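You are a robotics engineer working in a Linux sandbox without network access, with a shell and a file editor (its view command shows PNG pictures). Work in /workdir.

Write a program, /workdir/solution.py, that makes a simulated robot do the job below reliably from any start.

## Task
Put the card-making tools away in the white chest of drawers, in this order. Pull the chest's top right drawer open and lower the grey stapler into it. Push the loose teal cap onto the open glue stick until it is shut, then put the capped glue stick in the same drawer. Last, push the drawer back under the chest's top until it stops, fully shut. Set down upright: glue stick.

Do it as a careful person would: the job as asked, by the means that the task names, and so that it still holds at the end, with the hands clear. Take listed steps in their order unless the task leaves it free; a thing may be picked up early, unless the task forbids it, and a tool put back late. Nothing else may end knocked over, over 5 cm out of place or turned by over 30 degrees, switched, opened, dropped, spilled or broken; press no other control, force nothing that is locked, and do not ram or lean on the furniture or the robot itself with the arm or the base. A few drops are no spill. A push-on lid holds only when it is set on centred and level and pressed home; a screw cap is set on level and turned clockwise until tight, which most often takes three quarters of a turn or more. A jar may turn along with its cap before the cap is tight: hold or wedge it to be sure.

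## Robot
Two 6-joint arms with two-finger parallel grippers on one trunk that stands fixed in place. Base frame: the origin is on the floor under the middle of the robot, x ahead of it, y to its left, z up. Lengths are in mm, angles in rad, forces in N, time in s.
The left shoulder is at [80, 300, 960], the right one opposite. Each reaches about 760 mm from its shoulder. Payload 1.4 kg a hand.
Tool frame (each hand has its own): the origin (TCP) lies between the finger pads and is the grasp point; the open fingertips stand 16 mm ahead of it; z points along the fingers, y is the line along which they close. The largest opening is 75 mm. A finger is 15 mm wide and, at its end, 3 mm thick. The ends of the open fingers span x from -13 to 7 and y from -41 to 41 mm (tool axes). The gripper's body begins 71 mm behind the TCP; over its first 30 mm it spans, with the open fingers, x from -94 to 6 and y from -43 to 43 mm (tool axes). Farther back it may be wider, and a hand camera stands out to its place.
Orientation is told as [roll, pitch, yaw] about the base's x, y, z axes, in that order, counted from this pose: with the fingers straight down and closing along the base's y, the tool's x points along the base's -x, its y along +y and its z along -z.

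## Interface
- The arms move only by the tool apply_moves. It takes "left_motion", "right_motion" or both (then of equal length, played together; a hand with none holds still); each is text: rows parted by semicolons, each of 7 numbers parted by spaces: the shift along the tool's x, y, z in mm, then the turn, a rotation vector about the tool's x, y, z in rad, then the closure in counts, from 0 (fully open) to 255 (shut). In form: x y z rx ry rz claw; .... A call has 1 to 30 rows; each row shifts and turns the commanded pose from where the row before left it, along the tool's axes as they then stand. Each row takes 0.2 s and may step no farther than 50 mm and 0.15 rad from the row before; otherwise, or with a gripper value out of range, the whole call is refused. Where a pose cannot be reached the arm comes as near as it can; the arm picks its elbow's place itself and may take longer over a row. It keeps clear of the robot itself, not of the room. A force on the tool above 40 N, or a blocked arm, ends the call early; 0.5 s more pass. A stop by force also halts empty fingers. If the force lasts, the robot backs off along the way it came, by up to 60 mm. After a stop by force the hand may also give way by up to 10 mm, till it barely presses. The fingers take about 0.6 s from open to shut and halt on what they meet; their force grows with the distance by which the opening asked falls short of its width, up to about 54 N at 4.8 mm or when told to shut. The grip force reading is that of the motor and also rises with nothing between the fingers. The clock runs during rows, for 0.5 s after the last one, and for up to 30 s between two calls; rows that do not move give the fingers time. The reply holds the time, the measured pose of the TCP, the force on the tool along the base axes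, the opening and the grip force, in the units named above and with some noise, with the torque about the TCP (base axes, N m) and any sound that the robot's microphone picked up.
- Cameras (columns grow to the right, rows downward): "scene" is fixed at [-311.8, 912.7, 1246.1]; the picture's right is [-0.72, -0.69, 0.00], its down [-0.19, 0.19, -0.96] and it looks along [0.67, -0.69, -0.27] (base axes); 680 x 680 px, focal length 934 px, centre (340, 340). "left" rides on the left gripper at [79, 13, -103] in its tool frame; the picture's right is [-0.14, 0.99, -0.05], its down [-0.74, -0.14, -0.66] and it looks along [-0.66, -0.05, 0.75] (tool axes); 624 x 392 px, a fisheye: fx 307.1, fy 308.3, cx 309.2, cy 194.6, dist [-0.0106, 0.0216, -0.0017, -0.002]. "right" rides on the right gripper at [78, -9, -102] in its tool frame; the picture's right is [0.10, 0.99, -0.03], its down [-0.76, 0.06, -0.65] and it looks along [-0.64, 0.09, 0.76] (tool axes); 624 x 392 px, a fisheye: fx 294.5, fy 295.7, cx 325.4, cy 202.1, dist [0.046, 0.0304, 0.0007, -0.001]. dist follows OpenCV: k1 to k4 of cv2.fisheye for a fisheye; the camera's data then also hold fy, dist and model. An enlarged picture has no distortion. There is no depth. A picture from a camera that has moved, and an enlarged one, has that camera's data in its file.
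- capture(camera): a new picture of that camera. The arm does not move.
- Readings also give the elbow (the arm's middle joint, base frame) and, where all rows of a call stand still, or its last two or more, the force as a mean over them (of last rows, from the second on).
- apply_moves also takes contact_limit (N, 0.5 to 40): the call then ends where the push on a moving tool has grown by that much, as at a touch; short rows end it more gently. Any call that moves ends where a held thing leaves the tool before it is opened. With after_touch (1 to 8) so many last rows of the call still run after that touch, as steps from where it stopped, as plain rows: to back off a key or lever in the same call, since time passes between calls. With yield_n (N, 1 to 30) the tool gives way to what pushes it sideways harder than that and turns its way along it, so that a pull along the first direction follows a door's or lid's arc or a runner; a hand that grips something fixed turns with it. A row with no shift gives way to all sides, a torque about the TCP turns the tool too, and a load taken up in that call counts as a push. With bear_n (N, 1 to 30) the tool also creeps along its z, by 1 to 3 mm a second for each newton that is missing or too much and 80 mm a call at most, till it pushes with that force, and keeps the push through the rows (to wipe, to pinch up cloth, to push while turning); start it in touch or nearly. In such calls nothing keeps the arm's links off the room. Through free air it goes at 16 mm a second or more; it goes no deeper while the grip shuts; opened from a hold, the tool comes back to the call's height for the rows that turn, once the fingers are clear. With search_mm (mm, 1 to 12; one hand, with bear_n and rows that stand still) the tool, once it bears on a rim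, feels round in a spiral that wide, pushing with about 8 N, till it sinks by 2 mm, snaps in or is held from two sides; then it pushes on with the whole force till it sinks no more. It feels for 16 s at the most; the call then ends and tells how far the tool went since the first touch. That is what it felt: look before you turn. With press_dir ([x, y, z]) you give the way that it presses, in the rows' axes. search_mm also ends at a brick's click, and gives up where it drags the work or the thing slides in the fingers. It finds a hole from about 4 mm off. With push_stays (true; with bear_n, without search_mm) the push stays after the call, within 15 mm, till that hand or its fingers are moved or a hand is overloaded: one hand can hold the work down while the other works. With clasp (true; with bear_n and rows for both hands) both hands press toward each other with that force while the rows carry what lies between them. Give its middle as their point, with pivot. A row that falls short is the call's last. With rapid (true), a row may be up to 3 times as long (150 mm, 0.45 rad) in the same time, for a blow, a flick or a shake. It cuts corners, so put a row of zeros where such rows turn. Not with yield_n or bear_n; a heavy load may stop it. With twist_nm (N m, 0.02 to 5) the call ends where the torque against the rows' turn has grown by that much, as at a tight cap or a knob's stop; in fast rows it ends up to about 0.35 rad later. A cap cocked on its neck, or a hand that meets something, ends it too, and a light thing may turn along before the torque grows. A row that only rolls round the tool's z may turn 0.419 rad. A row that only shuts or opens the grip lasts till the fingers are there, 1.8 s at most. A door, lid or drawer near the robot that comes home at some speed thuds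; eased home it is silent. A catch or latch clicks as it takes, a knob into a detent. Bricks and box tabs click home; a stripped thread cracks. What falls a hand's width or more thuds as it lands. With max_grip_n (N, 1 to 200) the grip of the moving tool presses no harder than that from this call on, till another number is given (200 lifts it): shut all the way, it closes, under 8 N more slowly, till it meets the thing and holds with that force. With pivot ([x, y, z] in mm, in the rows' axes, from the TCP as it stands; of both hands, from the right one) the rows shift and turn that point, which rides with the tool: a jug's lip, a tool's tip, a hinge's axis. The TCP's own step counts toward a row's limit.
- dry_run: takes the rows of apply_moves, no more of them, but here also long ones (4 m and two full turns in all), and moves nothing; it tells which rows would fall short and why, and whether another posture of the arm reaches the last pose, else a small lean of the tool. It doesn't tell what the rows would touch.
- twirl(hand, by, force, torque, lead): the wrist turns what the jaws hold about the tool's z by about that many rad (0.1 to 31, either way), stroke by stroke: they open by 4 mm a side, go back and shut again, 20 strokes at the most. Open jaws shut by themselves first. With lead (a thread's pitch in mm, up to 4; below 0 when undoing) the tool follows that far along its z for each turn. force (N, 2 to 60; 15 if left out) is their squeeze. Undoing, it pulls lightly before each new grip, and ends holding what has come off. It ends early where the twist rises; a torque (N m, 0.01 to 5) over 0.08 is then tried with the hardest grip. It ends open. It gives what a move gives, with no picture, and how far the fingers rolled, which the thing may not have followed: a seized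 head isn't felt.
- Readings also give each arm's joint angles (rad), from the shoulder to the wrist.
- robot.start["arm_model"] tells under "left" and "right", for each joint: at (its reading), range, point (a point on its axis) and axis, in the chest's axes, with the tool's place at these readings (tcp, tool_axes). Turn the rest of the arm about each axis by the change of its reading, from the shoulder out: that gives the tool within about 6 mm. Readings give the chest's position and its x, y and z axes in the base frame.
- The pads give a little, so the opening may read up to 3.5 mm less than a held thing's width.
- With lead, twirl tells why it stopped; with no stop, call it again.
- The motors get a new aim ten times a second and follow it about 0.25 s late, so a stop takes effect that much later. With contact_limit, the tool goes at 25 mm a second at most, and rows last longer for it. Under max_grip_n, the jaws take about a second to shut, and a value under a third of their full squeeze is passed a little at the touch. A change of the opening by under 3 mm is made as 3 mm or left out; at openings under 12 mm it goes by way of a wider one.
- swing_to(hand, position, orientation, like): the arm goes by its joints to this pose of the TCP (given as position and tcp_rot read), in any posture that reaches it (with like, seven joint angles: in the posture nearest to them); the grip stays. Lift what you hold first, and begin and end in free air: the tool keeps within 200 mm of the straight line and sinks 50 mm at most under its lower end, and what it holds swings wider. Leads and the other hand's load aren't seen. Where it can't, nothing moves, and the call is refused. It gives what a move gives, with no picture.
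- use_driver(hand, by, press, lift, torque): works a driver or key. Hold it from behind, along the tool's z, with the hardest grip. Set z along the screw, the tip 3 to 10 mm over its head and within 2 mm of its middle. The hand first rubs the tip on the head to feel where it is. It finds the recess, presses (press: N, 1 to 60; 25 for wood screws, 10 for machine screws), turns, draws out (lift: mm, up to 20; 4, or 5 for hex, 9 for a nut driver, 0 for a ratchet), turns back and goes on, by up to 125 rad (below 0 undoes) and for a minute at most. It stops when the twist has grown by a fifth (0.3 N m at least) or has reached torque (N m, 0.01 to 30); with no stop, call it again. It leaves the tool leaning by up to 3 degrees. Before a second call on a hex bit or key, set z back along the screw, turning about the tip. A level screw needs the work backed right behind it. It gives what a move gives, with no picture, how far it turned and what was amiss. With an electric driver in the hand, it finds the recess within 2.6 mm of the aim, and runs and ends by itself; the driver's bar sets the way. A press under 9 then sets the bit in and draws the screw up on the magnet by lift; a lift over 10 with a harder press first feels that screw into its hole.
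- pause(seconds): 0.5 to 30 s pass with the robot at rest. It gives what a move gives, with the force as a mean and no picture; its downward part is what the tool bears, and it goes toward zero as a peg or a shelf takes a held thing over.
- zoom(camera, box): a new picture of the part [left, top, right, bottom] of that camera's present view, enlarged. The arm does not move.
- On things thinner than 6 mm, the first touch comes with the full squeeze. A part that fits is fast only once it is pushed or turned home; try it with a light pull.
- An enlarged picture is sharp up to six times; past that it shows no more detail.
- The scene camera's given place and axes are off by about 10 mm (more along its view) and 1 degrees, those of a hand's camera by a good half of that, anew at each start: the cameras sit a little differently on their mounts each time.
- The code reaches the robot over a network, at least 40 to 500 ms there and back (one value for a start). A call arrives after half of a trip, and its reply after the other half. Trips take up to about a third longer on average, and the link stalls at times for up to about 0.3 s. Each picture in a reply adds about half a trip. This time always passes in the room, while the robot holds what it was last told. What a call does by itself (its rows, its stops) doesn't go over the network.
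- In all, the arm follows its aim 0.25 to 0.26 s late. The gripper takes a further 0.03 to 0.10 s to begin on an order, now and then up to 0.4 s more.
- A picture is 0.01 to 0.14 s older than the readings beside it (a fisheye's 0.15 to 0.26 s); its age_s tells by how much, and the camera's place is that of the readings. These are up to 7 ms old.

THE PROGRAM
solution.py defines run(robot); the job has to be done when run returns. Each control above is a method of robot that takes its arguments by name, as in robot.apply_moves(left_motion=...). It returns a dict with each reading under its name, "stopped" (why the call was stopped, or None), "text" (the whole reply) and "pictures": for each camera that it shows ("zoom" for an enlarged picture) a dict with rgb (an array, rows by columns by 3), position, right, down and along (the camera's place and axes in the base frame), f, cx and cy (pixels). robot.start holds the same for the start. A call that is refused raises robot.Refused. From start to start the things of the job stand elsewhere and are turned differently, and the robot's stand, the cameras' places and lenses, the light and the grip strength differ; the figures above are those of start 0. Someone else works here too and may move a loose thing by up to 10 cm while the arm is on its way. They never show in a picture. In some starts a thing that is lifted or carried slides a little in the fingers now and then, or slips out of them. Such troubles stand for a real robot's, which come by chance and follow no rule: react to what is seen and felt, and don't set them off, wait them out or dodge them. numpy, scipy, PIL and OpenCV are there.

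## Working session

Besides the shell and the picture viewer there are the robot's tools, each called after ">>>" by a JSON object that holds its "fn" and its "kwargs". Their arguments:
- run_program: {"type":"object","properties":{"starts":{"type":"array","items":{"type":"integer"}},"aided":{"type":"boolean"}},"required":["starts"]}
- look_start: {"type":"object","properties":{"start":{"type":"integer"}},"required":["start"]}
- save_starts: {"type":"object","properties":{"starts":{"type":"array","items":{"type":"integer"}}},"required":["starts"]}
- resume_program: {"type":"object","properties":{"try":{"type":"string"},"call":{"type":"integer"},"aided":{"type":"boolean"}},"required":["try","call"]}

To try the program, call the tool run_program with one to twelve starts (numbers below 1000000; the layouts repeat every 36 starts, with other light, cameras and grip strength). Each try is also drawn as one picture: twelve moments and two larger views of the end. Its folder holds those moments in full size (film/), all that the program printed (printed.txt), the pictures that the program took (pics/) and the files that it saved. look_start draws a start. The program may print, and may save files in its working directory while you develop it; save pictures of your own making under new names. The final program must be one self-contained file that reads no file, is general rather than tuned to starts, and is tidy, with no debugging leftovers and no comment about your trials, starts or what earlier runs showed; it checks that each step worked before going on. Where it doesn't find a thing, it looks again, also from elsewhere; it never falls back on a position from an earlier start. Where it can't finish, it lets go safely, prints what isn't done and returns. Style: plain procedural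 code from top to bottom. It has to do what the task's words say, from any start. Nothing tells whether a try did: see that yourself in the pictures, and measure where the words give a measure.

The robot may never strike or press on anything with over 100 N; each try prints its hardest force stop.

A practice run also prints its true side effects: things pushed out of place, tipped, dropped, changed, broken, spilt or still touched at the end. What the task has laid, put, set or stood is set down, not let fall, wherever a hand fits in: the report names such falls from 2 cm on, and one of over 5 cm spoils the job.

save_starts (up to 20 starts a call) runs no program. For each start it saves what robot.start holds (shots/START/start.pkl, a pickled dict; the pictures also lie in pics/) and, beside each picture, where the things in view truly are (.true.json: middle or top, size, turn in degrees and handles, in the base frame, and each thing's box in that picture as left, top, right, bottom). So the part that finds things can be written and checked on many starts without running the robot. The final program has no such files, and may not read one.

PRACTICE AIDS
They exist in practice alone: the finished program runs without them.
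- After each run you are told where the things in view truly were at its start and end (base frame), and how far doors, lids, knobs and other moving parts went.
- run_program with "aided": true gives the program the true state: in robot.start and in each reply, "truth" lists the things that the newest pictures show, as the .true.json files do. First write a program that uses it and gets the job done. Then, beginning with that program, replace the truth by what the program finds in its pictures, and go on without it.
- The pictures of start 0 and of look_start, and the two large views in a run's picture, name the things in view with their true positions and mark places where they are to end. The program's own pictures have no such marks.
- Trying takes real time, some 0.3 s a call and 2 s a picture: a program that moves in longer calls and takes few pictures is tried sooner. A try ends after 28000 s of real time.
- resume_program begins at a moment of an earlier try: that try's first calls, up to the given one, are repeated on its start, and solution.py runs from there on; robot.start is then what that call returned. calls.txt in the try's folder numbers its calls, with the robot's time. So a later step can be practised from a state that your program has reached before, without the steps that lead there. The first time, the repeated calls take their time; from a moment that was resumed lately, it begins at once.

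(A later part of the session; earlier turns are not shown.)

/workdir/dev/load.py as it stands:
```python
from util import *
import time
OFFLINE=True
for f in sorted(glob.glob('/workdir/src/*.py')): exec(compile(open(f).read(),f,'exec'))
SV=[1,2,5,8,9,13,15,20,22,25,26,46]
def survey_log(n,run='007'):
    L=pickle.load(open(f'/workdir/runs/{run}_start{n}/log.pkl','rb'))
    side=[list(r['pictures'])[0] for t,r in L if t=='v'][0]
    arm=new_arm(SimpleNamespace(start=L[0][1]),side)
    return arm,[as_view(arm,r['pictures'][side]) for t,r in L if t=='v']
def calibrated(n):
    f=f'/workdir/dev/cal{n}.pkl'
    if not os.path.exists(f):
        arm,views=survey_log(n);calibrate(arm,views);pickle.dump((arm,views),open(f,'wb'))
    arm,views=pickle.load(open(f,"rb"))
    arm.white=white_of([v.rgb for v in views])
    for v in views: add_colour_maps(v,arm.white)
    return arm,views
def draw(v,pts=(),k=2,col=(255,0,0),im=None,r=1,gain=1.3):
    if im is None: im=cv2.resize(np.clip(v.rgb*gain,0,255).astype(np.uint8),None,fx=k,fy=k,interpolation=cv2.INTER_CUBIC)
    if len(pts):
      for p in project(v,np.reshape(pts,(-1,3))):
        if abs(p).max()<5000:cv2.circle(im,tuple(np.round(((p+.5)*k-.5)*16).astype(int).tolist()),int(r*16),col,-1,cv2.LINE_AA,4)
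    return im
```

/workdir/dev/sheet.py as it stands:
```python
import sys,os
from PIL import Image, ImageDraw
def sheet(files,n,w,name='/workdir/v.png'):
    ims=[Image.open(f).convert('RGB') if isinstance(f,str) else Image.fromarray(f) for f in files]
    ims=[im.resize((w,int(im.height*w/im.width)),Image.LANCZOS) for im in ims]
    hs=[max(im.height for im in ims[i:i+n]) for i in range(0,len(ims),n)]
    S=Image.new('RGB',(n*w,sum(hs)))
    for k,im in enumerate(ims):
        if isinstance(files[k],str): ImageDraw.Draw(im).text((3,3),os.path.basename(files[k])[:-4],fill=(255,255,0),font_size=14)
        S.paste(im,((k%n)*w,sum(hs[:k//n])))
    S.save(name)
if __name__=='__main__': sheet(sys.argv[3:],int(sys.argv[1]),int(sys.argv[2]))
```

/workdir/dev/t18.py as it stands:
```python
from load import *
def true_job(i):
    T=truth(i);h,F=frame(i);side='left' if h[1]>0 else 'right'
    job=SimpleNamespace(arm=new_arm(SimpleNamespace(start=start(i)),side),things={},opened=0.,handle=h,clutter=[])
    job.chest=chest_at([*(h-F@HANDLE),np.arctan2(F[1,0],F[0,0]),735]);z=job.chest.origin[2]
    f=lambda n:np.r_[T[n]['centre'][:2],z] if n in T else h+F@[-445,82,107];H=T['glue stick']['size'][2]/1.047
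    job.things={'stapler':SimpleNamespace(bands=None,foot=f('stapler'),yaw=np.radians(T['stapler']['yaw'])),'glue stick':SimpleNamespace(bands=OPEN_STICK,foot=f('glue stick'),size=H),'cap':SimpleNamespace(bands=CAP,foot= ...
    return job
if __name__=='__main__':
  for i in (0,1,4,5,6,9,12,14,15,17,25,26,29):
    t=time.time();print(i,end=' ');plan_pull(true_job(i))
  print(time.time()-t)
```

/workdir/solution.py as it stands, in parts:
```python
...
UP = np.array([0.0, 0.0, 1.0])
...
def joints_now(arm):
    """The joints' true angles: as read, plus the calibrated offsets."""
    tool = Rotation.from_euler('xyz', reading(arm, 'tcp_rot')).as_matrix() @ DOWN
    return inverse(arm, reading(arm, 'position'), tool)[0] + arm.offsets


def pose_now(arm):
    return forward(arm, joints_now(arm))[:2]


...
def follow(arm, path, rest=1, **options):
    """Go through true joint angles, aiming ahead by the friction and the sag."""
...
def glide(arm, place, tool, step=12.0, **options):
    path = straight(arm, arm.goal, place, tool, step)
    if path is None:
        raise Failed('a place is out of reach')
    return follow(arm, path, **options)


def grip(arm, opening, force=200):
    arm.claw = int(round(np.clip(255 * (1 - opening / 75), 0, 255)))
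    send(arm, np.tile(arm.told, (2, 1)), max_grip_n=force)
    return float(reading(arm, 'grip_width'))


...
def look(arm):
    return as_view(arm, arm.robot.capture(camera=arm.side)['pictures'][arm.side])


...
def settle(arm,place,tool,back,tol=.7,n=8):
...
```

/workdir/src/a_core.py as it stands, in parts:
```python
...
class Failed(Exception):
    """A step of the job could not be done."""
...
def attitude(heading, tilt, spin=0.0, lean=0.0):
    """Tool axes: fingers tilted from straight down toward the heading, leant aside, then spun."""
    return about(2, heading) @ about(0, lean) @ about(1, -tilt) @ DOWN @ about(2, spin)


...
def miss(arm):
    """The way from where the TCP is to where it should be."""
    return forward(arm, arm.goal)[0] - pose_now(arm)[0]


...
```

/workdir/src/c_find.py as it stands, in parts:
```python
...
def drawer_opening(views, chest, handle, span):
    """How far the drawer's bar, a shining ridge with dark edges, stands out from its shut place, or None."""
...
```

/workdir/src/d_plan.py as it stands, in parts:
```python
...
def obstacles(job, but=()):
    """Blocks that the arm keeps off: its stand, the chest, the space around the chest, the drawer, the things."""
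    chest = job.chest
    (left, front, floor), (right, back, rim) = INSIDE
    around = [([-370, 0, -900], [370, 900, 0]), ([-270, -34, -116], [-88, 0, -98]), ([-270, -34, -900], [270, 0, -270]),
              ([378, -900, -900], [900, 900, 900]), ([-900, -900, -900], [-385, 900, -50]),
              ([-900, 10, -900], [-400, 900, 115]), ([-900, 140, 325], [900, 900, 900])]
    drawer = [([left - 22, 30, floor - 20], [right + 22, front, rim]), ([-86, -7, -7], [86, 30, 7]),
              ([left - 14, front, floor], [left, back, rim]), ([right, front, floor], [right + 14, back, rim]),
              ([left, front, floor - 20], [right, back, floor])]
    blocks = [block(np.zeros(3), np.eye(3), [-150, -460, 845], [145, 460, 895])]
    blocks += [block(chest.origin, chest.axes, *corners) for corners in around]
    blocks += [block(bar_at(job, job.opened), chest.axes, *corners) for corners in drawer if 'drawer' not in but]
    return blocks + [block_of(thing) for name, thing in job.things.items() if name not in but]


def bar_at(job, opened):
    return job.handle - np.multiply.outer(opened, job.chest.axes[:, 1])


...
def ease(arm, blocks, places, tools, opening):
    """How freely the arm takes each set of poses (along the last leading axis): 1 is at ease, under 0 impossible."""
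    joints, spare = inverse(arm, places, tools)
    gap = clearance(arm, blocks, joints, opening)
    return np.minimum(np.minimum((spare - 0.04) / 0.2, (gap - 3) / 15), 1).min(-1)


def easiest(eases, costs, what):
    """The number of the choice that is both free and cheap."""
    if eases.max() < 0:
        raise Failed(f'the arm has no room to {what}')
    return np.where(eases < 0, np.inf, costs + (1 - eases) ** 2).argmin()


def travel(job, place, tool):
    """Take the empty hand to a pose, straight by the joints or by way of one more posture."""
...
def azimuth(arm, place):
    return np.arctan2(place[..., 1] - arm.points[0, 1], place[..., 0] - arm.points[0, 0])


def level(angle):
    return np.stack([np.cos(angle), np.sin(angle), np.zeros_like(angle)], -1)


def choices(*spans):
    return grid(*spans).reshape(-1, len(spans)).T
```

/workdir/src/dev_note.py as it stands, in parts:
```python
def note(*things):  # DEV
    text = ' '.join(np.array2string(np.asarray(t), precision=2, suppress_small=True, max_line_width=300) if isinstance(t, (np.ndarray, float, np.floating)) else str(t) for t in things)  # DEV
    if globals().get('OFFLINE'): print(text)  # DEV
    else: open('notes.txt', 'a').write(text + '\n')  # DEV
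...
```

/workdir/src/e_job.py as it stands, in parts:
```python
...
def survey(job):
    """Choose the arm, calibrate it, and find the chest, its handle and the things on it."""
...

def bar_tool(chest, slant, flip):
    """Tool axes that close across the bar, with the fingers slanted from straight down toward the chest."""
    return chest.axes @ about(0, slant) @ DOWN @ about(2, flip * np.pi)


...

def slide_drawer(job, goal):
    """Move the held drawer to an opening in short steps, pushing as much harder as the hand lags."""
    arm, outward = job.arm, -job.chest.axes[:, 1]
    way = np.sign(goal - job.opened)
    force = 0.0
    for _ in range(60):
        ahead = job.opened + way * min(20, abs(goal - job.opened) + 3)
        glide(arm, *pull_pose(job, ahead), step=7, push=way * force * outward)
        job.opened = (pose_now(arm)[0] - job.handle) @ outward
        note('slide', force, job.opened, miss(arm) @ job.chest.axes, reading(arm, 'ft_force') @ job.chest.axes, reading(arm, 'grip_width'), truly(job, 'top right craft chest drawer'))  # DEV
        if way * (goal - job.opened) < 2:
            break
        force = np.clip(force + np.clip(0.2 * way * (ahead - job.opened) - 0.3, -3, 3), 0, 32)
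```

```bash
cd /workdir && python - <<'E'
s=open('src/e_job.py').read()
a=s.index("def bar_tool");b=s.index("def slide_drawer")
s=s[:a]+'''def bar_pose(job, opened, aside, flip, slant, tilt):
    """A pose that closes across the bar, with the fingers slanted toward the chest and tilted along the bar."""
    tool = job.chest.axes @ attitude(0.0, tilt, flip * np.pi, slant)
    return bar_at(job, opened) + np.multiply.outer(aside, job.chest.axes[:, 0]) - 3 * tool[..., 2], tool


def plan_pull(job):
    """A grip on the bar, and how the hand turns on it, to open the drawer wide."""
    grips = choices([-20, 10, 35], [0, 1], np.arange(0, 1.3, 0.2), np.arange(-0.6, 0.85, 0.2)).T
    stages = np.arange(0, 291, 29)
    eases = []
    for opened in stages:
        place, tool = bar_pose(job, opened, *grips.T)
        places = place[:, None] - np.array([0, 35])[:, None] * tool[:, None, :, 2]
        eases.append(ease(job.arm, obstacles(job, but=['drawer']), places, tool[:, None], 34))
    eases = np.array(eases)
    best = (np.inf, None)
    for first, (aside, flip, slant, tilt) in enumerate(grips):
        same = np.flatnonzero((grips[:, [0, 1, 3]] == (aside, flip, tilt)).all(1) & (grips[:, 2] <= slant))[::-1]
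        for fall, count in choices(range(len(same)), range(5, len(stages) + 1)).astype(int).T:
            way = same[np.linspace(0, fall, count).round().astype(int)]
            least = eases[np.arange(count), way].min()
            cost = (1 - least) ** 2 - count / 4 + fall / 6 + 0.5 * abs(grips[way[-1], 2] - 0.9) + abs(tilt) / 3 + abs(aside) / 200
            if least > 0 and cost < best[0]:
                best = (cost, SimpleNamespace(length=stages[count - 1], first=grips[first], last=grips[way[-1]]))
    note('pull', *best)  # DEV
    if best[1] is None:
        raise Failed('the arm has no room to pull the drawer')
    return best[1]


def pull_pose(job, opened, back=0.0):
    pull = job.pull
    place, tool = bar_pose(job, opened, *(pull.first + (pull.last - pull.first) * np.clip(opened / pull.length, 0, 1)))
    return place - back * tool[:, 2], tool


'''+s[b:]
open('src/e_job.py','w').write(s)
s=open('src/d_plan.py').read()
s=s.replace("around = [([-370, 0, -900], [370, 900, 0]), ","around = [([-370, 0, -25], [370, 900, 0]), ([-365, 8, -900], [365, 900, 0]),\n              ")
open('src/d_plan.py','w').write(s)
E
sed -i 's/for i in (0,1,4,5,6,9,12,14,15,17,25,26,29)/for i in (0,1,4,14,9,25,5,6,12,15,17,18,20,21,23,26,28)/' dev/t18.py; cd dev; python t18.py
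```

```text
0 pull -2.02 namespace(length=np.int64(261), first=array([35. ,  0. ,  1. ,  0.2]), last=array([35. ,  0. ,  1. ,  0.2]))
1 pull -2.35 namespace(length=np.int64(290), first=array([10. ,  0. ,  1. ,  0.4]), last=array([10. ,  0. ,  1. ,  0.4]))
4 pull -2.35 namespace(length=np.int64(290), first=array([10. ,  0. ,  1. ,  0.4]), last=array([10. ,  0. ,  1. ,  0.4]))
14 pull -2.31 namespace(length=np.int64(290), first=array([10. ,  0. ,  1.2,  0.6]), last=array([10. ,  0. ,  1.2,  0.6]))
9 pull -2.48 namespace(length=np.int64(290), first=array([10. ,  0. ,  1.2,  0. ]), last=array([10. ,  0. ,  1.2,  0. ]))
25 pull -2.48 namespace(length=np.int64(290), first=array([10. ,  0. ,  1.2,  0. ]), last=array([10. ,  0. ,  1.2,  0. ]))
5 pull -1.78 namespace(length=np.int64(261), first=array([-20. ,   0. ,   1.2,  -0.4]), last=array([-20. ,   0. ,   1.2,  -0.4]))
6 pull -1.68 namespace(length=np.int64(232), first=array([10. ,  0. ,  1.2, -0.2]), last=array([10. ,  0. ,  1.2, -0.2]))
12 pull -2.03 namespace(length=np.int64(261), first=array([10. ,  0. ,  1.2, -0.2]), last=array([10. ,  0. ,  1.2, -0.2]))
15 pull -2.06 namespace(length=np.int64(261), first=array([10. ,  0. ,  1.2, -0.2]), last=array([10. ,  0. ,  1.2, -0.2]))
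17 pull -1.03 namespace(length=np.int64(203), first=array([10. ,  0. ,  1.2, -0.2]), last=array([10. ,  0. ,  1.2, -0.2]))
18 pull -2.29 namespace(length=np.int64(290), first=array([10. ,  0. ,  1.2, -0.2]), last=array([10. ,  0. ,  1.2, -0.2]))
20 pull -2.33 namespace(length=np.int64(290), first=array([10. ,  0. ,  1.2, -0.2]), last=array([10. ,  0. ,  1.2, -0.2]))
21 pull -2.36 namespace(length=np.int64(290), first=array([10. ,  0. ,  1.2, -0.2]), last=array([10. ,  0. ,  1.2, -0.2]))
23 pull -1.68 namespace(length=np.int64(261), first=array([10. ,  0. ,  1.2, -0.2]), last=array([10. ,  0. ,  1.2, -0.2]))
26 pull -1.98 namespace(length=np.int64(290), first=array([10. ,  0. ,  1.2, -0.2]), last=array([10. ,  0. ,  1.2, -0.2]))
28 pull -2.36 namespace(length=np.int64(290), first=array([10. ,  0. ,  1.2, -0.2]), last=array([10. ,  0. ,  1.2, -0.2]))
0.6164886951446533
```

```bash
cd /workdir && python - <<'E'
s=open('src/e_job.py').read()
a=s.index("def bar_pose");b=s.index("def slide_drawer")
s=s[:a]+'''def plan_pull(job):
    """A hold across the bar, with the fingers slanted toward the chest, in which the drawer can be opened wide."""
    slant, tilt, length = choices(np.arange(0.8, 1.35, 0.1), np.arange(-0.6, 0.85, 0.1), np.arange(170, 291, 20))
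    tools = job.chest.axes @ attitude(0.0, tilt, 0.0, slant)
    places = bar_at(job, np.outer(length, [0, 0, 0.3, 0.6, 0.8, 1, 1]))
    places -= tools[:, None, :, 2] * np.array([40, 3, 3, 3, 3, 3, 35])[:, None]
    eases = ease(job.arm, obstacles(job, but=['drawer', 'front']), places, tools[:, None], 34)
    best = easiest(eases, np.abs(slant - 1.15) / 2 + np.abs(tilt) / 3 - length / 120, 'pull the drawer')
    note('pull', eases[best], slant[best], tilt[best], length[best])  # DEV
    return tools[best], length[best]


def at_bar(job, back):
    return bar_at(job, job.opened) - back * job.bar_hold[:, 2], job.bar_hold


'''+s[b:]
s=s.replace("glide(arm, *pull_pose(job, ahead), step=7, push=way * force * outward)\n        job.opened = (pose_now(arm)[0] - job.handle) @ outward","glide(arm, held + (ahead - first) * outward, job.bar_hold, 7, push=way * force * outward)\n        job.opened = first + (pose_now(arm)[0] - held) @ outward")
s=s.replace("    force = 0.0\n","    force, first, held = 0.0, job.opened, pose_now(arm)[0]\n")
open('src/e_job.py','w').write(s)
s=open('src/d_plan.py').read()
s=s.replace(" ([-365, 8, -900], [365, 900, 0]),\n              "," ")
s=s.replace("    drawer = [(","    around += [([-365, 8, -900], [365, 900, 0])] * ('front' not in but)\n    drawer = [(")
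open('src/d_plan.py','w').write(s)
E
cat > dev/e7.py <<'E'


import pickle
def run(robot):
    job=SimpleNamespace(robot=robot,things={});survey(job);arm=job.arm;log=[]
    job.bar_hold,length=plan_pull(job)
    grip(arm,34);travel(job,*at_bar(job,50));log.append(look(arm));drawer_opening(log[-1:],job.chest,job.handle,(-30,30))
    glide(arm,*at_bar(job,3),8);settle(arm);log.append(look(arm));note(grip(arm,0),miss(arm))
    slide_drawer(job,length);follow(arm,[joints_now(arm)]*4,push=np.zeros(3));grip(arm,34);glide(arm,*at_bar(job,35));log.append(look(arm))
    mid=bar_at(job,job.opened/2);a=azimuth(arm,mid);vs=[]
    for da,dr,z,dh,t in ((0,20,1000,0,0.1),(.3,20,980,-.7,0.1),(-.15,20,980,.7,0),(0,-60,1010,0,-.1),(0,60,900,0,0)):
        p=arm.points[0]*[1,1,0]+level(a+da)*min(400,np.linalg.norm((mid-arm.points[0])[:2])+dr)+z*UP
        try:travel(job,p,attitude(a+da+dh,t));vs.append(look(arm))
        except Failed as e:note(e)
    drawer_opening(vs,job.chest,job.handle,(-10,340))
    o=job.opened
    travel(job,*at_bar(job,35));glide(arm,*at_bar(job,3),8);settle(arm);note(grip(arm,0),miss(arm))
    slide_drawer(job,0);follow(arm,[joints_now(arm)]*4,push=np.zeros(3));grip(arm,34);glide(arm,*at_bar(job,50));log.append(look(arm))
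    arm.robot=job.robot=None;pickle.dump((job,log,vs,o),open('log.pkl','wb'))
E
cat src/*.py dev/e7.py > solution.py
```

```text
(no output)
```

>>> {"fn": "run_program", "kwargs": {"starts": [14,17], "aided": true}}

```text
start 14: the program crashed; ended at 141 s after 88 calls; force stops 1, the hardest at 44 N; side effects: chest drawer8 is still touched; picture: runs/011_start14/film.png
truly, at the start (base frame, mm): top right craft chest drawer middle [742.0, 277.0, 709.0], slid to 0.0 (shut 0.0, open 333.0); stapler middle [527.0, 391.0, 848.0], turned 82.0 degrees; glue stick middle [401.0, 418.0, 878.0], turned -16.0 degrees; glue stick cap middle [335.0, 503.0, 850.0], turned -51.0 degrees; stapler arm middle [527.0, 392.0, 873.0], turned to -0.0 degrees (shut 0.0, open 9.0); paper offcut middle [58.0, 485.0, 772.0], its own corners [[22.0, 436.0, 772.0], [111.0, 516.0, 772.0], [94.0, 535.0, 772.0], [6.0, 454.0, 772.0]], 100% lying open; walnut dye bottle middle [210.0, 673.0, 833.0], turned -69.0 degrees; top left craft chest drawer middle [475.0, 515.0, 709.0], slid to 0.0 (shut 0.0, open 333.0)
truly, at the end (base frame, mm): top right craft chest drawer middle [742.0, 277.0, 709.0], slid to -0.0 (shut 0.0, open 333.0); stapler middle [527.0, 391.0, 848.0], turned 82.0 degrees; glue stick middle [401.0, 418.0, 878.0], turned -16.0 degrees; dish cloth middle [772.0, 308.0, 832.0], its own corners [[551.0, 286.0, 833.0], [786.0, 95.0, 833.0], [983.0, 327.0, 833.0], [748.0, 518.0, 834.0]], 100% lying open; second right craft chest drawer middle [742.0, 277.0, 536.0], slid to 0.0 (shut 0.0, open 333.0); stapler arm middle [527.0, 392.0, 873.0], turned to -0.0 degrees (shut 0.0, open 9.0); third right craft chest drawer middle [742.0, 277.0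, 349.0], slid to 0.0 (shut 0.0, open 333.0); top left craft chest drawer middle [475.0, 515.0, 709.0], slid to 0.0 (shut 0.0, open 333.0); hole punch lever middle [696.0, 546.0, 888.0], turned to -0.0 degrees (shut 0.0, open 16.0)
truly, parts that move: top right craft chest drawer slides from 0 (shut) to 333 (open) mm: 0 at the start, 0 to 285.9 on the way, -0 at the end; stapler arm turns from 0 (shut) to 9 (open) degrees: -0 at the start, -0 to -0 on the way, -0 at the end; top left craft chest drawer slides from 0 (shut) to 333 (open) mm: 0 at the start, 0 to 0 on the way, 0 at the end; dye pump slides from 0 (shut) to 13 (open) mm: -0 at the start, -0 to -0 on the way, -0 at the end; swirl folder flap turns from 0 (shut) to 178 (open) degrees: 0.2 at the start, 0.2 to 0.2 on the way, 0.2 at the end; hole punch lever turns from 0 (shut) to 16 (open) degrees: -0 at the start, -0 to -0 on the way, -0 at the end; second right craft chest drawer slides from 0 (shut) to 333 (open) mm: 0 at the start, 0 to 0 on the way, 0 at the end; third right craft chest drawer slides from 0 (shut) to 333 (open) mm: 0 at the start, 0 to 0 on the way, 0 at the end
Traceback (most recent call last):
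  File "solution.py", line 915, in run
    slide_drawer(job,0);follow(arm,[joints_now(arm)]*4,push=np.zeros(3));grip(arm,34);glide(arm,*at_bar(job,50));log.append(look(arm))
    ~~~~~~~~~~~~^^^^^^^
  File "solution.py", line 892, in slide_drawer
    glide(arm, held + (ahead - first) * outward, job.bar_hold, 7, push=way * force * outward)
    ~~~~~^^^^^^^^^^^^^^^^^^^^^^^^^^^^^^^^^^^^^^^^^^^^^^^^^^^^^^^^^^^^^^^^^^^^^^^^^^^^^^^^^^^^
  File "solution.py", line 189, in glide
    return follow(arm, path, **options)
  File "solution.py", line 172, in follow
    raise Failed(stopped)
<run_path>.Failed: stopped in row 2 (left hand): the force on the tool passed its limit at 44 N (the readings are from after the stop); the commanded pose is now the measured one

start 17: the program crashed; ended at 94 s after 48 calls; force stops 0; side effects: the hand isn't clear of chest drawer8; picture: runs/011_start17/film.png
truly, at the start (base frame, mm): top right craft chest drawer middle [369.0, -825.0, 726.0], slid to 0.0 (shut 0.0, open 333.0); stapler middle [440.0, -626.0, 865.0], turned 124.0 degrees; glue stick middle [565.0, -558.0, 894.0], turned -57.0 degrees; stapler arm middle [439.0, -625.0, 890.0], turned to -0.0 degrees (shut 0.0, open 9.0); dish cloth middle [398.0, -857.0, 849.0], its own corners [[388.0, -635.0, 850.0], [185.0, -859.0, 850.0], [406.0, -1068.0, 850.0], [609.0, -844.0, 851.0]], 100% lying open
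truly, at the end (base frame, mm): top right craft chest drawer middle [238.0, -695.0, 726.0], slid to 185.5 (shut 0.0, open 333.0); stapler middle [440.0, -626.0, 865.0], turned 124.0 degrees; glue stick middle [565.0, -558.0, 894.0], turned -57.0 degrees; stapler arm middle [439.0, -625.0, 890.0], turned to -0.0 degrees (shut 0.0, open 9.0); second right craft chest drawer middle [369.0, -825.0, 553.0], slid to 0.0 (shut 0.0, open 333.0); dish cloth middle [398.0, -857.0, 849.0], its own corners [[388.0, -635.0, 850.0], [185.0, -859.0, 850.0], [406.0, -1068.0, 850.0], [609.0, -844.0, 851.0]], 100% lying open
truly, parts that move: top right craft chest drawer slides from 0 (shut) to 333 (open) mm: 0 at the start, 0 to 185.5 on the way, 185.5 at the end; stapler arm turns from 0 (shut) to 9 (open) degrees: -0 at the start, -0 to -0 on the way, -0 at the end; second right craft chest drawer slides from 0 (shut) to 333 (open) mm: 0 at the start, 0 to 0 on the way, 0 at the end; top left craft chest drawer slides from 0 (shut) to 333 (open) mm: 0 at the start, 0 to 0 on the way, 0 at the end; third right craft chest drawer slides from 0 (shut) to 333 (open) mm: 0 at the start, 0 to 0 on the way, 0 at the end; hole punch lever turns from 0 (shut) to 16 (open) degrees: -0 at the start, -0 to -0 on the way, -0 at the end
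Traceback (most recent call last):
  File "solution.py", line 912, in run
    drawer_opening(vs,job.chest,job.handle,(-10,340))
    ~~~~~~~~~~~~~~^^^^^^^^^^^^^^^^^^^^^^^^^^^^^^^^^^^
  File "solution.py", line 673, in drawer_opening
    ridge = np.nan_to_num(agreed(ridges, 0.3, least=min(len(views), 2)))
                          ~~~~~~^^^^^^^^^^^^^^^^^^^^^^^^^^^^^^^^^^^^^^^
  File "solution.py", line 484, in agreed
    value = np.take_along_axis(layers, np.round(share * np.maximum(count - 1, 0)).astype(int)[None], 0)[0]
            ~~~~~~~~~~~~~~~~~~^^^^^^^^^^^^^^^^^^^^^^^^^^^^^^^^^^^^^^^^^^^^^^^^^^^^^^^^^^^^^^^^^^^^^^^^^
IndexError: index 0 is out of bounds for axis 0 with size 0
```

```bash
cd /workdir && cat runs/011_start*/notes.txt | sed -E 's/([0-9]\.[0-9])[0-9]/\1/g; s/\.0\b//g; s/None//; s/  */ /g'
```

```text
calibrate 603 797 0.8 [ 0. 0.4 -0.3 -1.6 0.9 -4.7] [ 0.4 0.5 -0.5 0.6 -0.6 -0] 1.8
chest 573.3 [498.5 284.7 830. -0.7 732. ] [503.6 287.2 830.8 -0.7 724.4] 0.9
round 4 0.3 [408.8 422 833.3 86.3 0. -0. ] 0.8
round 1 0.3 [341.5 507.3 834.2 82.2 0. -0. ] 1.
stapler 1.1 [524.1 393.9 833.8 ] [0 1. 0. ]
bar 0.5 0.2 -0
pull 1. 1.1 0.4 290.
bar 1. 0.2 -0
11.6 [1.2 1.8 1.4 ]
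slide 0. 5.3 [ -1.3 -15.1 -0.7] [ 8.1 8.4 -4.7 ] 11.6 0.5
slide 2.7 7.4 [ -1.9 -17.9 -0.3] [ 5.6 12.6 0. ] 11.6 1.6
slide 5.7 10.5 [ -2 -16.8 -0.3] [ 6.6 14.3 -0.3 ] 11.6 3.6
slide 8.7 38 [-3 7.5 0.3] [3.8 6.7 0.2 ] 11.6 32
slide 6.9 60.7 [-2.5 2.6 0.2] [4.1 6 0.7 ] 11.6 54.6
slide 6.1 82.4 [-2.2 1.7 -0] [ 1.2 6.8 -0.2 ] 11.6 76.3
slide 5.4 100.6 [-2.3 -1.8 -0.2] [-0.6 7.1 -0.4 ] 11.6 94.2
slide 5.5 118.7 [-2.2 -1.9 -0.3] [-1. 6.7 1.6 ] 11.6 112.4
slide 5.6 137.5 [-2.1 -1.1 -0.4] [-4.8 7.1 2.8 ] 11.6 131.1
slide 5.5 156.4 [-1.8 -1.1 -0.8] [-3.2 7.4 2.7 ] 11.6 149.8
slide 5.4 174.2 [-1.8 -2.2 -0.8] [-4.6 8.1 2.6 ] 11.6 167.5
slide 5.6 192.6 [-1.9 -1.5 -0.5 ] [-6.1 8.1 3.7 ] 11.6 185.8
slide 5.6 210.9 [-1.8 -1.6 -1.1] [-4.6 8 2.8 ] 11.6 203.9
slide 5.6 229.3 [-1.8 -1.6 -1.5] [-3.9 8.1 3.1 ] 11.6 221.9
slide 5.6 248. [-1.5 -1.3 -1.6 ] [-4.5 8.3 2.9 ] 11.6 240.7
slide 5.6 266.8 [-1.4 -1.1 -1.7] [-4.4 9.5 3.8] 11.6 259.4
slide 5.5 283.5 [-1.2 -3.3 -2.2] [-4.1 9.7 3.3 ] 11.6 275.7
slide 5.9 293.2 [-1.3 0.2 -2.3] [-4.6 9.4 3. ] 11.6 285.9
a place is out of reach
a place is out of reach
bar 280. 0.7 0.
0. [-71. -15.2 -1.5]
slide 0. 273.8 [-12.8 0.6 1.8] [-4 -7 7. ] 0. 247.1
slide 0. 255.7 [-14.5 1.8 2.1] [-1.6 -7.7 5.9 ] 0. 228.4
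slide 0 235.8 [-14.1 0.1 2.4] [ 2.4 -8.2 4.9 ] 0. 208.3
slide 0. 212.2 [-14.3 -3.6 2.7] [ 0.9 -7.6 5.1 ] 0. 184.4
slide 0. 188.6 [-14.5 -3.5 2.7 ] [ 0.8 -7.5 5.2 ] 0. 160.9
slide 0. 162.8 [-14.4 -5.7 2.4] [ 1.2 -6.6 5.2 ] 0. 135
slide 0. 136.1 [-14.3 -6.6 2.8] [-0 -7.5 6.3 ] 0. 108.2
slide 0. 105.9 [-14.2 -10.2 2.8] [-4.2 -7.2 7.7 ] 0. 78.1
slide 0. 71.4 [-14.2 -14.4 3.1 ] [-10.7 -7.9 10. ] 0. 43.3
slide 0. 30.7 [-13.2 -20.7 -1.2] [-10.4 -7.6 11.8 ] 0. -0
slide 0. 27 [-12.9 16.3 -7.6] [ -2.9 -10.8 11.3 ] 0. -0
slide 2.9 28.4 [-10.8 21.3 -2.4] [ -4 -14.8 11.3 ] 0. -0
slide 5.9 27.8 [-11.7 19.4 -3.3] [ -0.2 -13.7 6.5 ] 0. -0
slide 8.9 26.4 [-11 18.6 -3.5] [ -1.5 -18.4 8.3 ] 0. -0
slide 11.9 25.7 [-11.1 19.2 -3.3] [-10.7 -22.3 11.7 ] 0. -0
slide 14.9 24.4 [-9.7 18.7 -4.5] [ 1 -23.2 7.2 ] 0. -0
slide 17.9 22.7 [-10 18.3 -4.4] [ 3.9 -25.4 6.3 ] 0. -0
slide 20.9 22.6 [-9.7 19.8 -4.7] [ -0 -27.8 6.6 ] 0. -0
slide 23.9 20.7 [-7.4 18 -2.6] [ -3.3 -32.3 8.7 ] 0. -0
slide 26.9 21.2 [-8.8 20.4 -5] [ -1.7 -31.7 9.3 ] 0. -0
calibrate 1618 2046 0.8 [ 0. 0.3 -0.3 0.1 0.3 -1.3] [ 0.4 -0.3 0.1 -0.4 -0.2 -0.5 ] 1.9
chest 532.1 [ 378.1 -592.9 845. -2.3 732. ] [ 377.7 -593.1 847 -2.3 737.3] 0.9
round 4 0.2 [ 563.1 -558.7 850.1 85.3 0. 0. ] 0.8
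round 1 0.3 [ 609.4 -430.2 849.5 77.7 -0. 0. ] 1.
stapler 1 [ 435.2 -624.3 849.8] [ 0.5 -0.8 0. ]
bar 0.5 0.2 0.
pull 0.8 1.3 -0.3 190.
bar -7. 0.4 -0.1
11.5 [0.2 0.3 0.9]
slide 0. 5.7 [ -1.5 -14.7 0.1 ] [ 0.8 14.9 -7.5 ] 11.5 1.8
slide 2.6 11.8 [ -1.4 -13.9 0.6] [-1.7 16.7 0. ] 11.5 7.9
slide 5.1 24.9 [-1.5 -6.9 0.7] [-2.4 10.4 1. ] 11.5 21.4
slide 6.2 39.9 [-0.8 -4.9 0.9] [-1.4 11.1 0.2 ] 11.5 35.9
slide 6.9 56.4 [-0.6 -3.4 0.9] [-0.1 10.9 -0.4 ] 11.5 52.2
slide 7.3 74.4 [-0.2 -2. 0.6] [-1 11.5 -0.2 ] 11.5 69.9
slide 7.4 93. [ 0.1 -1.4 0.4] [-0.6 10.2 -0.8 ] 11.5 88.6
slide 7.4 110.4 [ 0.1 -2.5 0.4] [ 0.5 11.3 -0.6 ] 11.5 106.1
slide 7.6 128.8 [ 0.7 -1.6 -0] [1.6 9.6 0.5 ] 11.5 124.4
slide 7.6 148 [-0.3 -0.8 -0.5] [-1.3 9.1 0.9 ] 11.5 143.8
slide 7.4 166.7 [-0.3 -1.2 -1] [ 0.2 8.9 -0.2 ] 11.5 162.6
slide 7.4 185.2 [-0 -1.4 -1.5 ] [-0.9 8.9 0.9 ] 11.5 180.5
slide 7.4 190.1 [ 0.1 -2.8 -1.4] [-0.5 8 2.1 ] 11.5 185.5
there is no clear way for the arm
there is no clear way for the arm
there is no clear way for the arm
a place is out of reach
there is no clear way for the arm
```

```bash
cd /workdir && python dev/sheet.py 3 600 $(ls runs/011_start14/pics/*_left.png | tail -6) $(ls runs/011_start17/pics/*_right.png | tail -3); cp v.png v2.png; python dev/sheet.py 4 400 runs/011_start14/film/{08,09,10,11}*; sed -n 58,72p runs/011_start14/calls.txt | cut -c1-200
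```

```text
58 95.8 s capture
59 98.4 s apply_moves
60 98.7 s capture
61 100.5 s apply_moves
62 102.1 s apply_moves
63 103.4 s apply_moves
64 104.6 s apply_moves
65 105.8 s apply_moves
66 107.1 s apply_moves
67 108.5 s apply_moves
68 110.7 s apply_moves
69 112.4 s apply_moves
70 114.0 s apply_moves
71 115.6 s apply_moves
72 117.5 s apply_moves
```

View /workdir/v2.png

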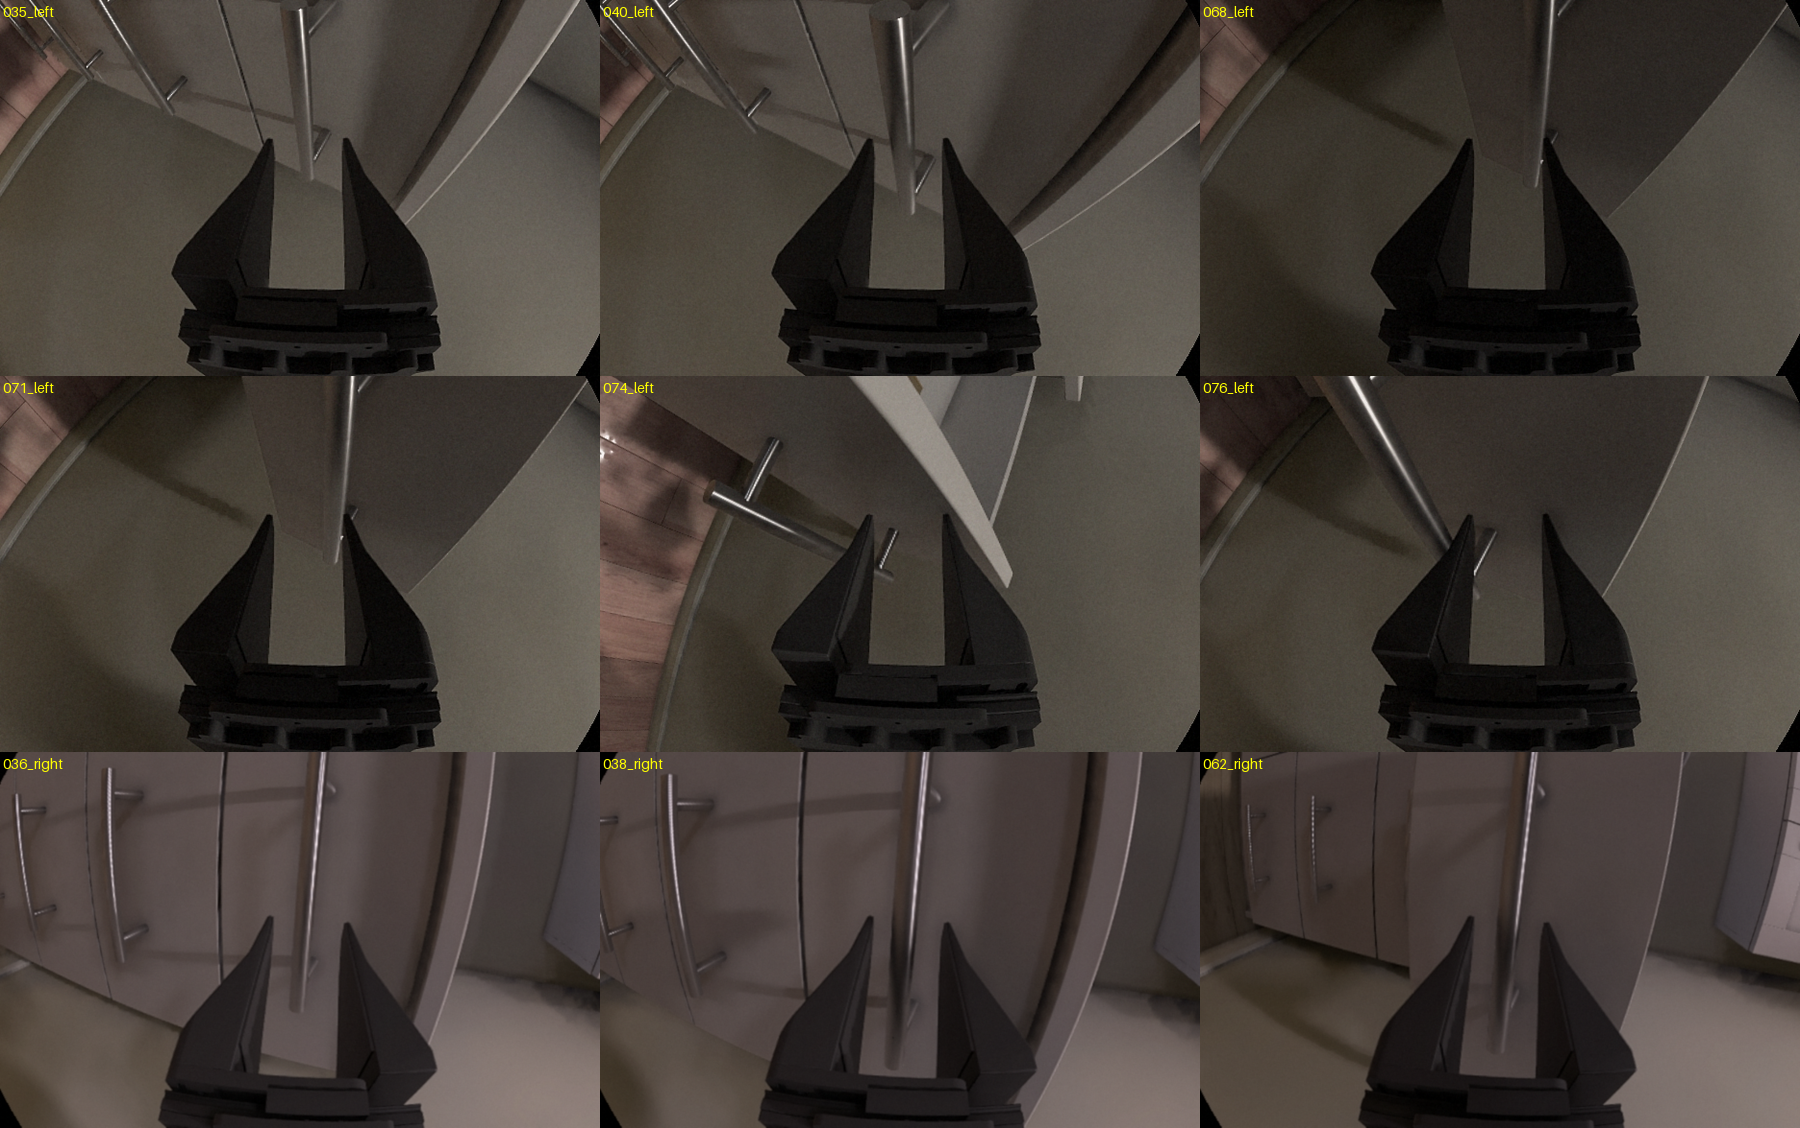

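View /workdir/v.png

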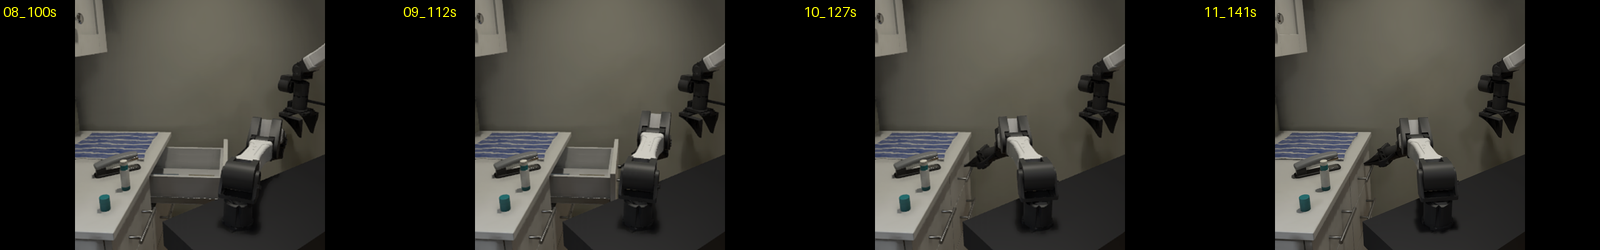

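```bash
cd /workdir; ls; wc -l src/*.py dev/*.py
```

```text
dev
pics
runs
sheet_a.png
sheet_b.png
sheet_l.png
sheet_r.png
shots
solution.py
src
start0
tab.py
v.png
v2.png
  211 src/a_core.py
  206 src/b_camera.py
  258 src/c_find.py
  110 src/d_plan.py
    9 src/dev_note.py
  103 src/e_job.py
   39 dev/base0.py
   23 dev/e1.py
   28 dev/e2.py
   27 dev/e3.py
   32 dev/e4.py
   42 dev/e5.py
   46 dev/e6.py
   19 dev/e7.py
   25 dev/kin.py
   24 dev/load.py
   12 dev/sheet.py
   11 dev/t1.py
   26 dev/t10.py
   11 dev/t11.py
   14 dev/t12.py
   10 dev/t13.py
    9 dev/t14.py
   22 dev/t15.py
   13 dev/t16.py
   13 dev/t17.py
   12 dev/t18.py
   16 dev/t2.py
   22 dev/t3.py
   31 dev/t4.py
   17 dev/t5.py
    7 dev/t6.py
   12 dev/t7.py
   10 dev/t8.py
   16 dev/t9.py
    8 dev/t9b.py
   17 dev/tab2.py
   28 dev/util.py
   45 dev/x_common.py
 1584 total
```

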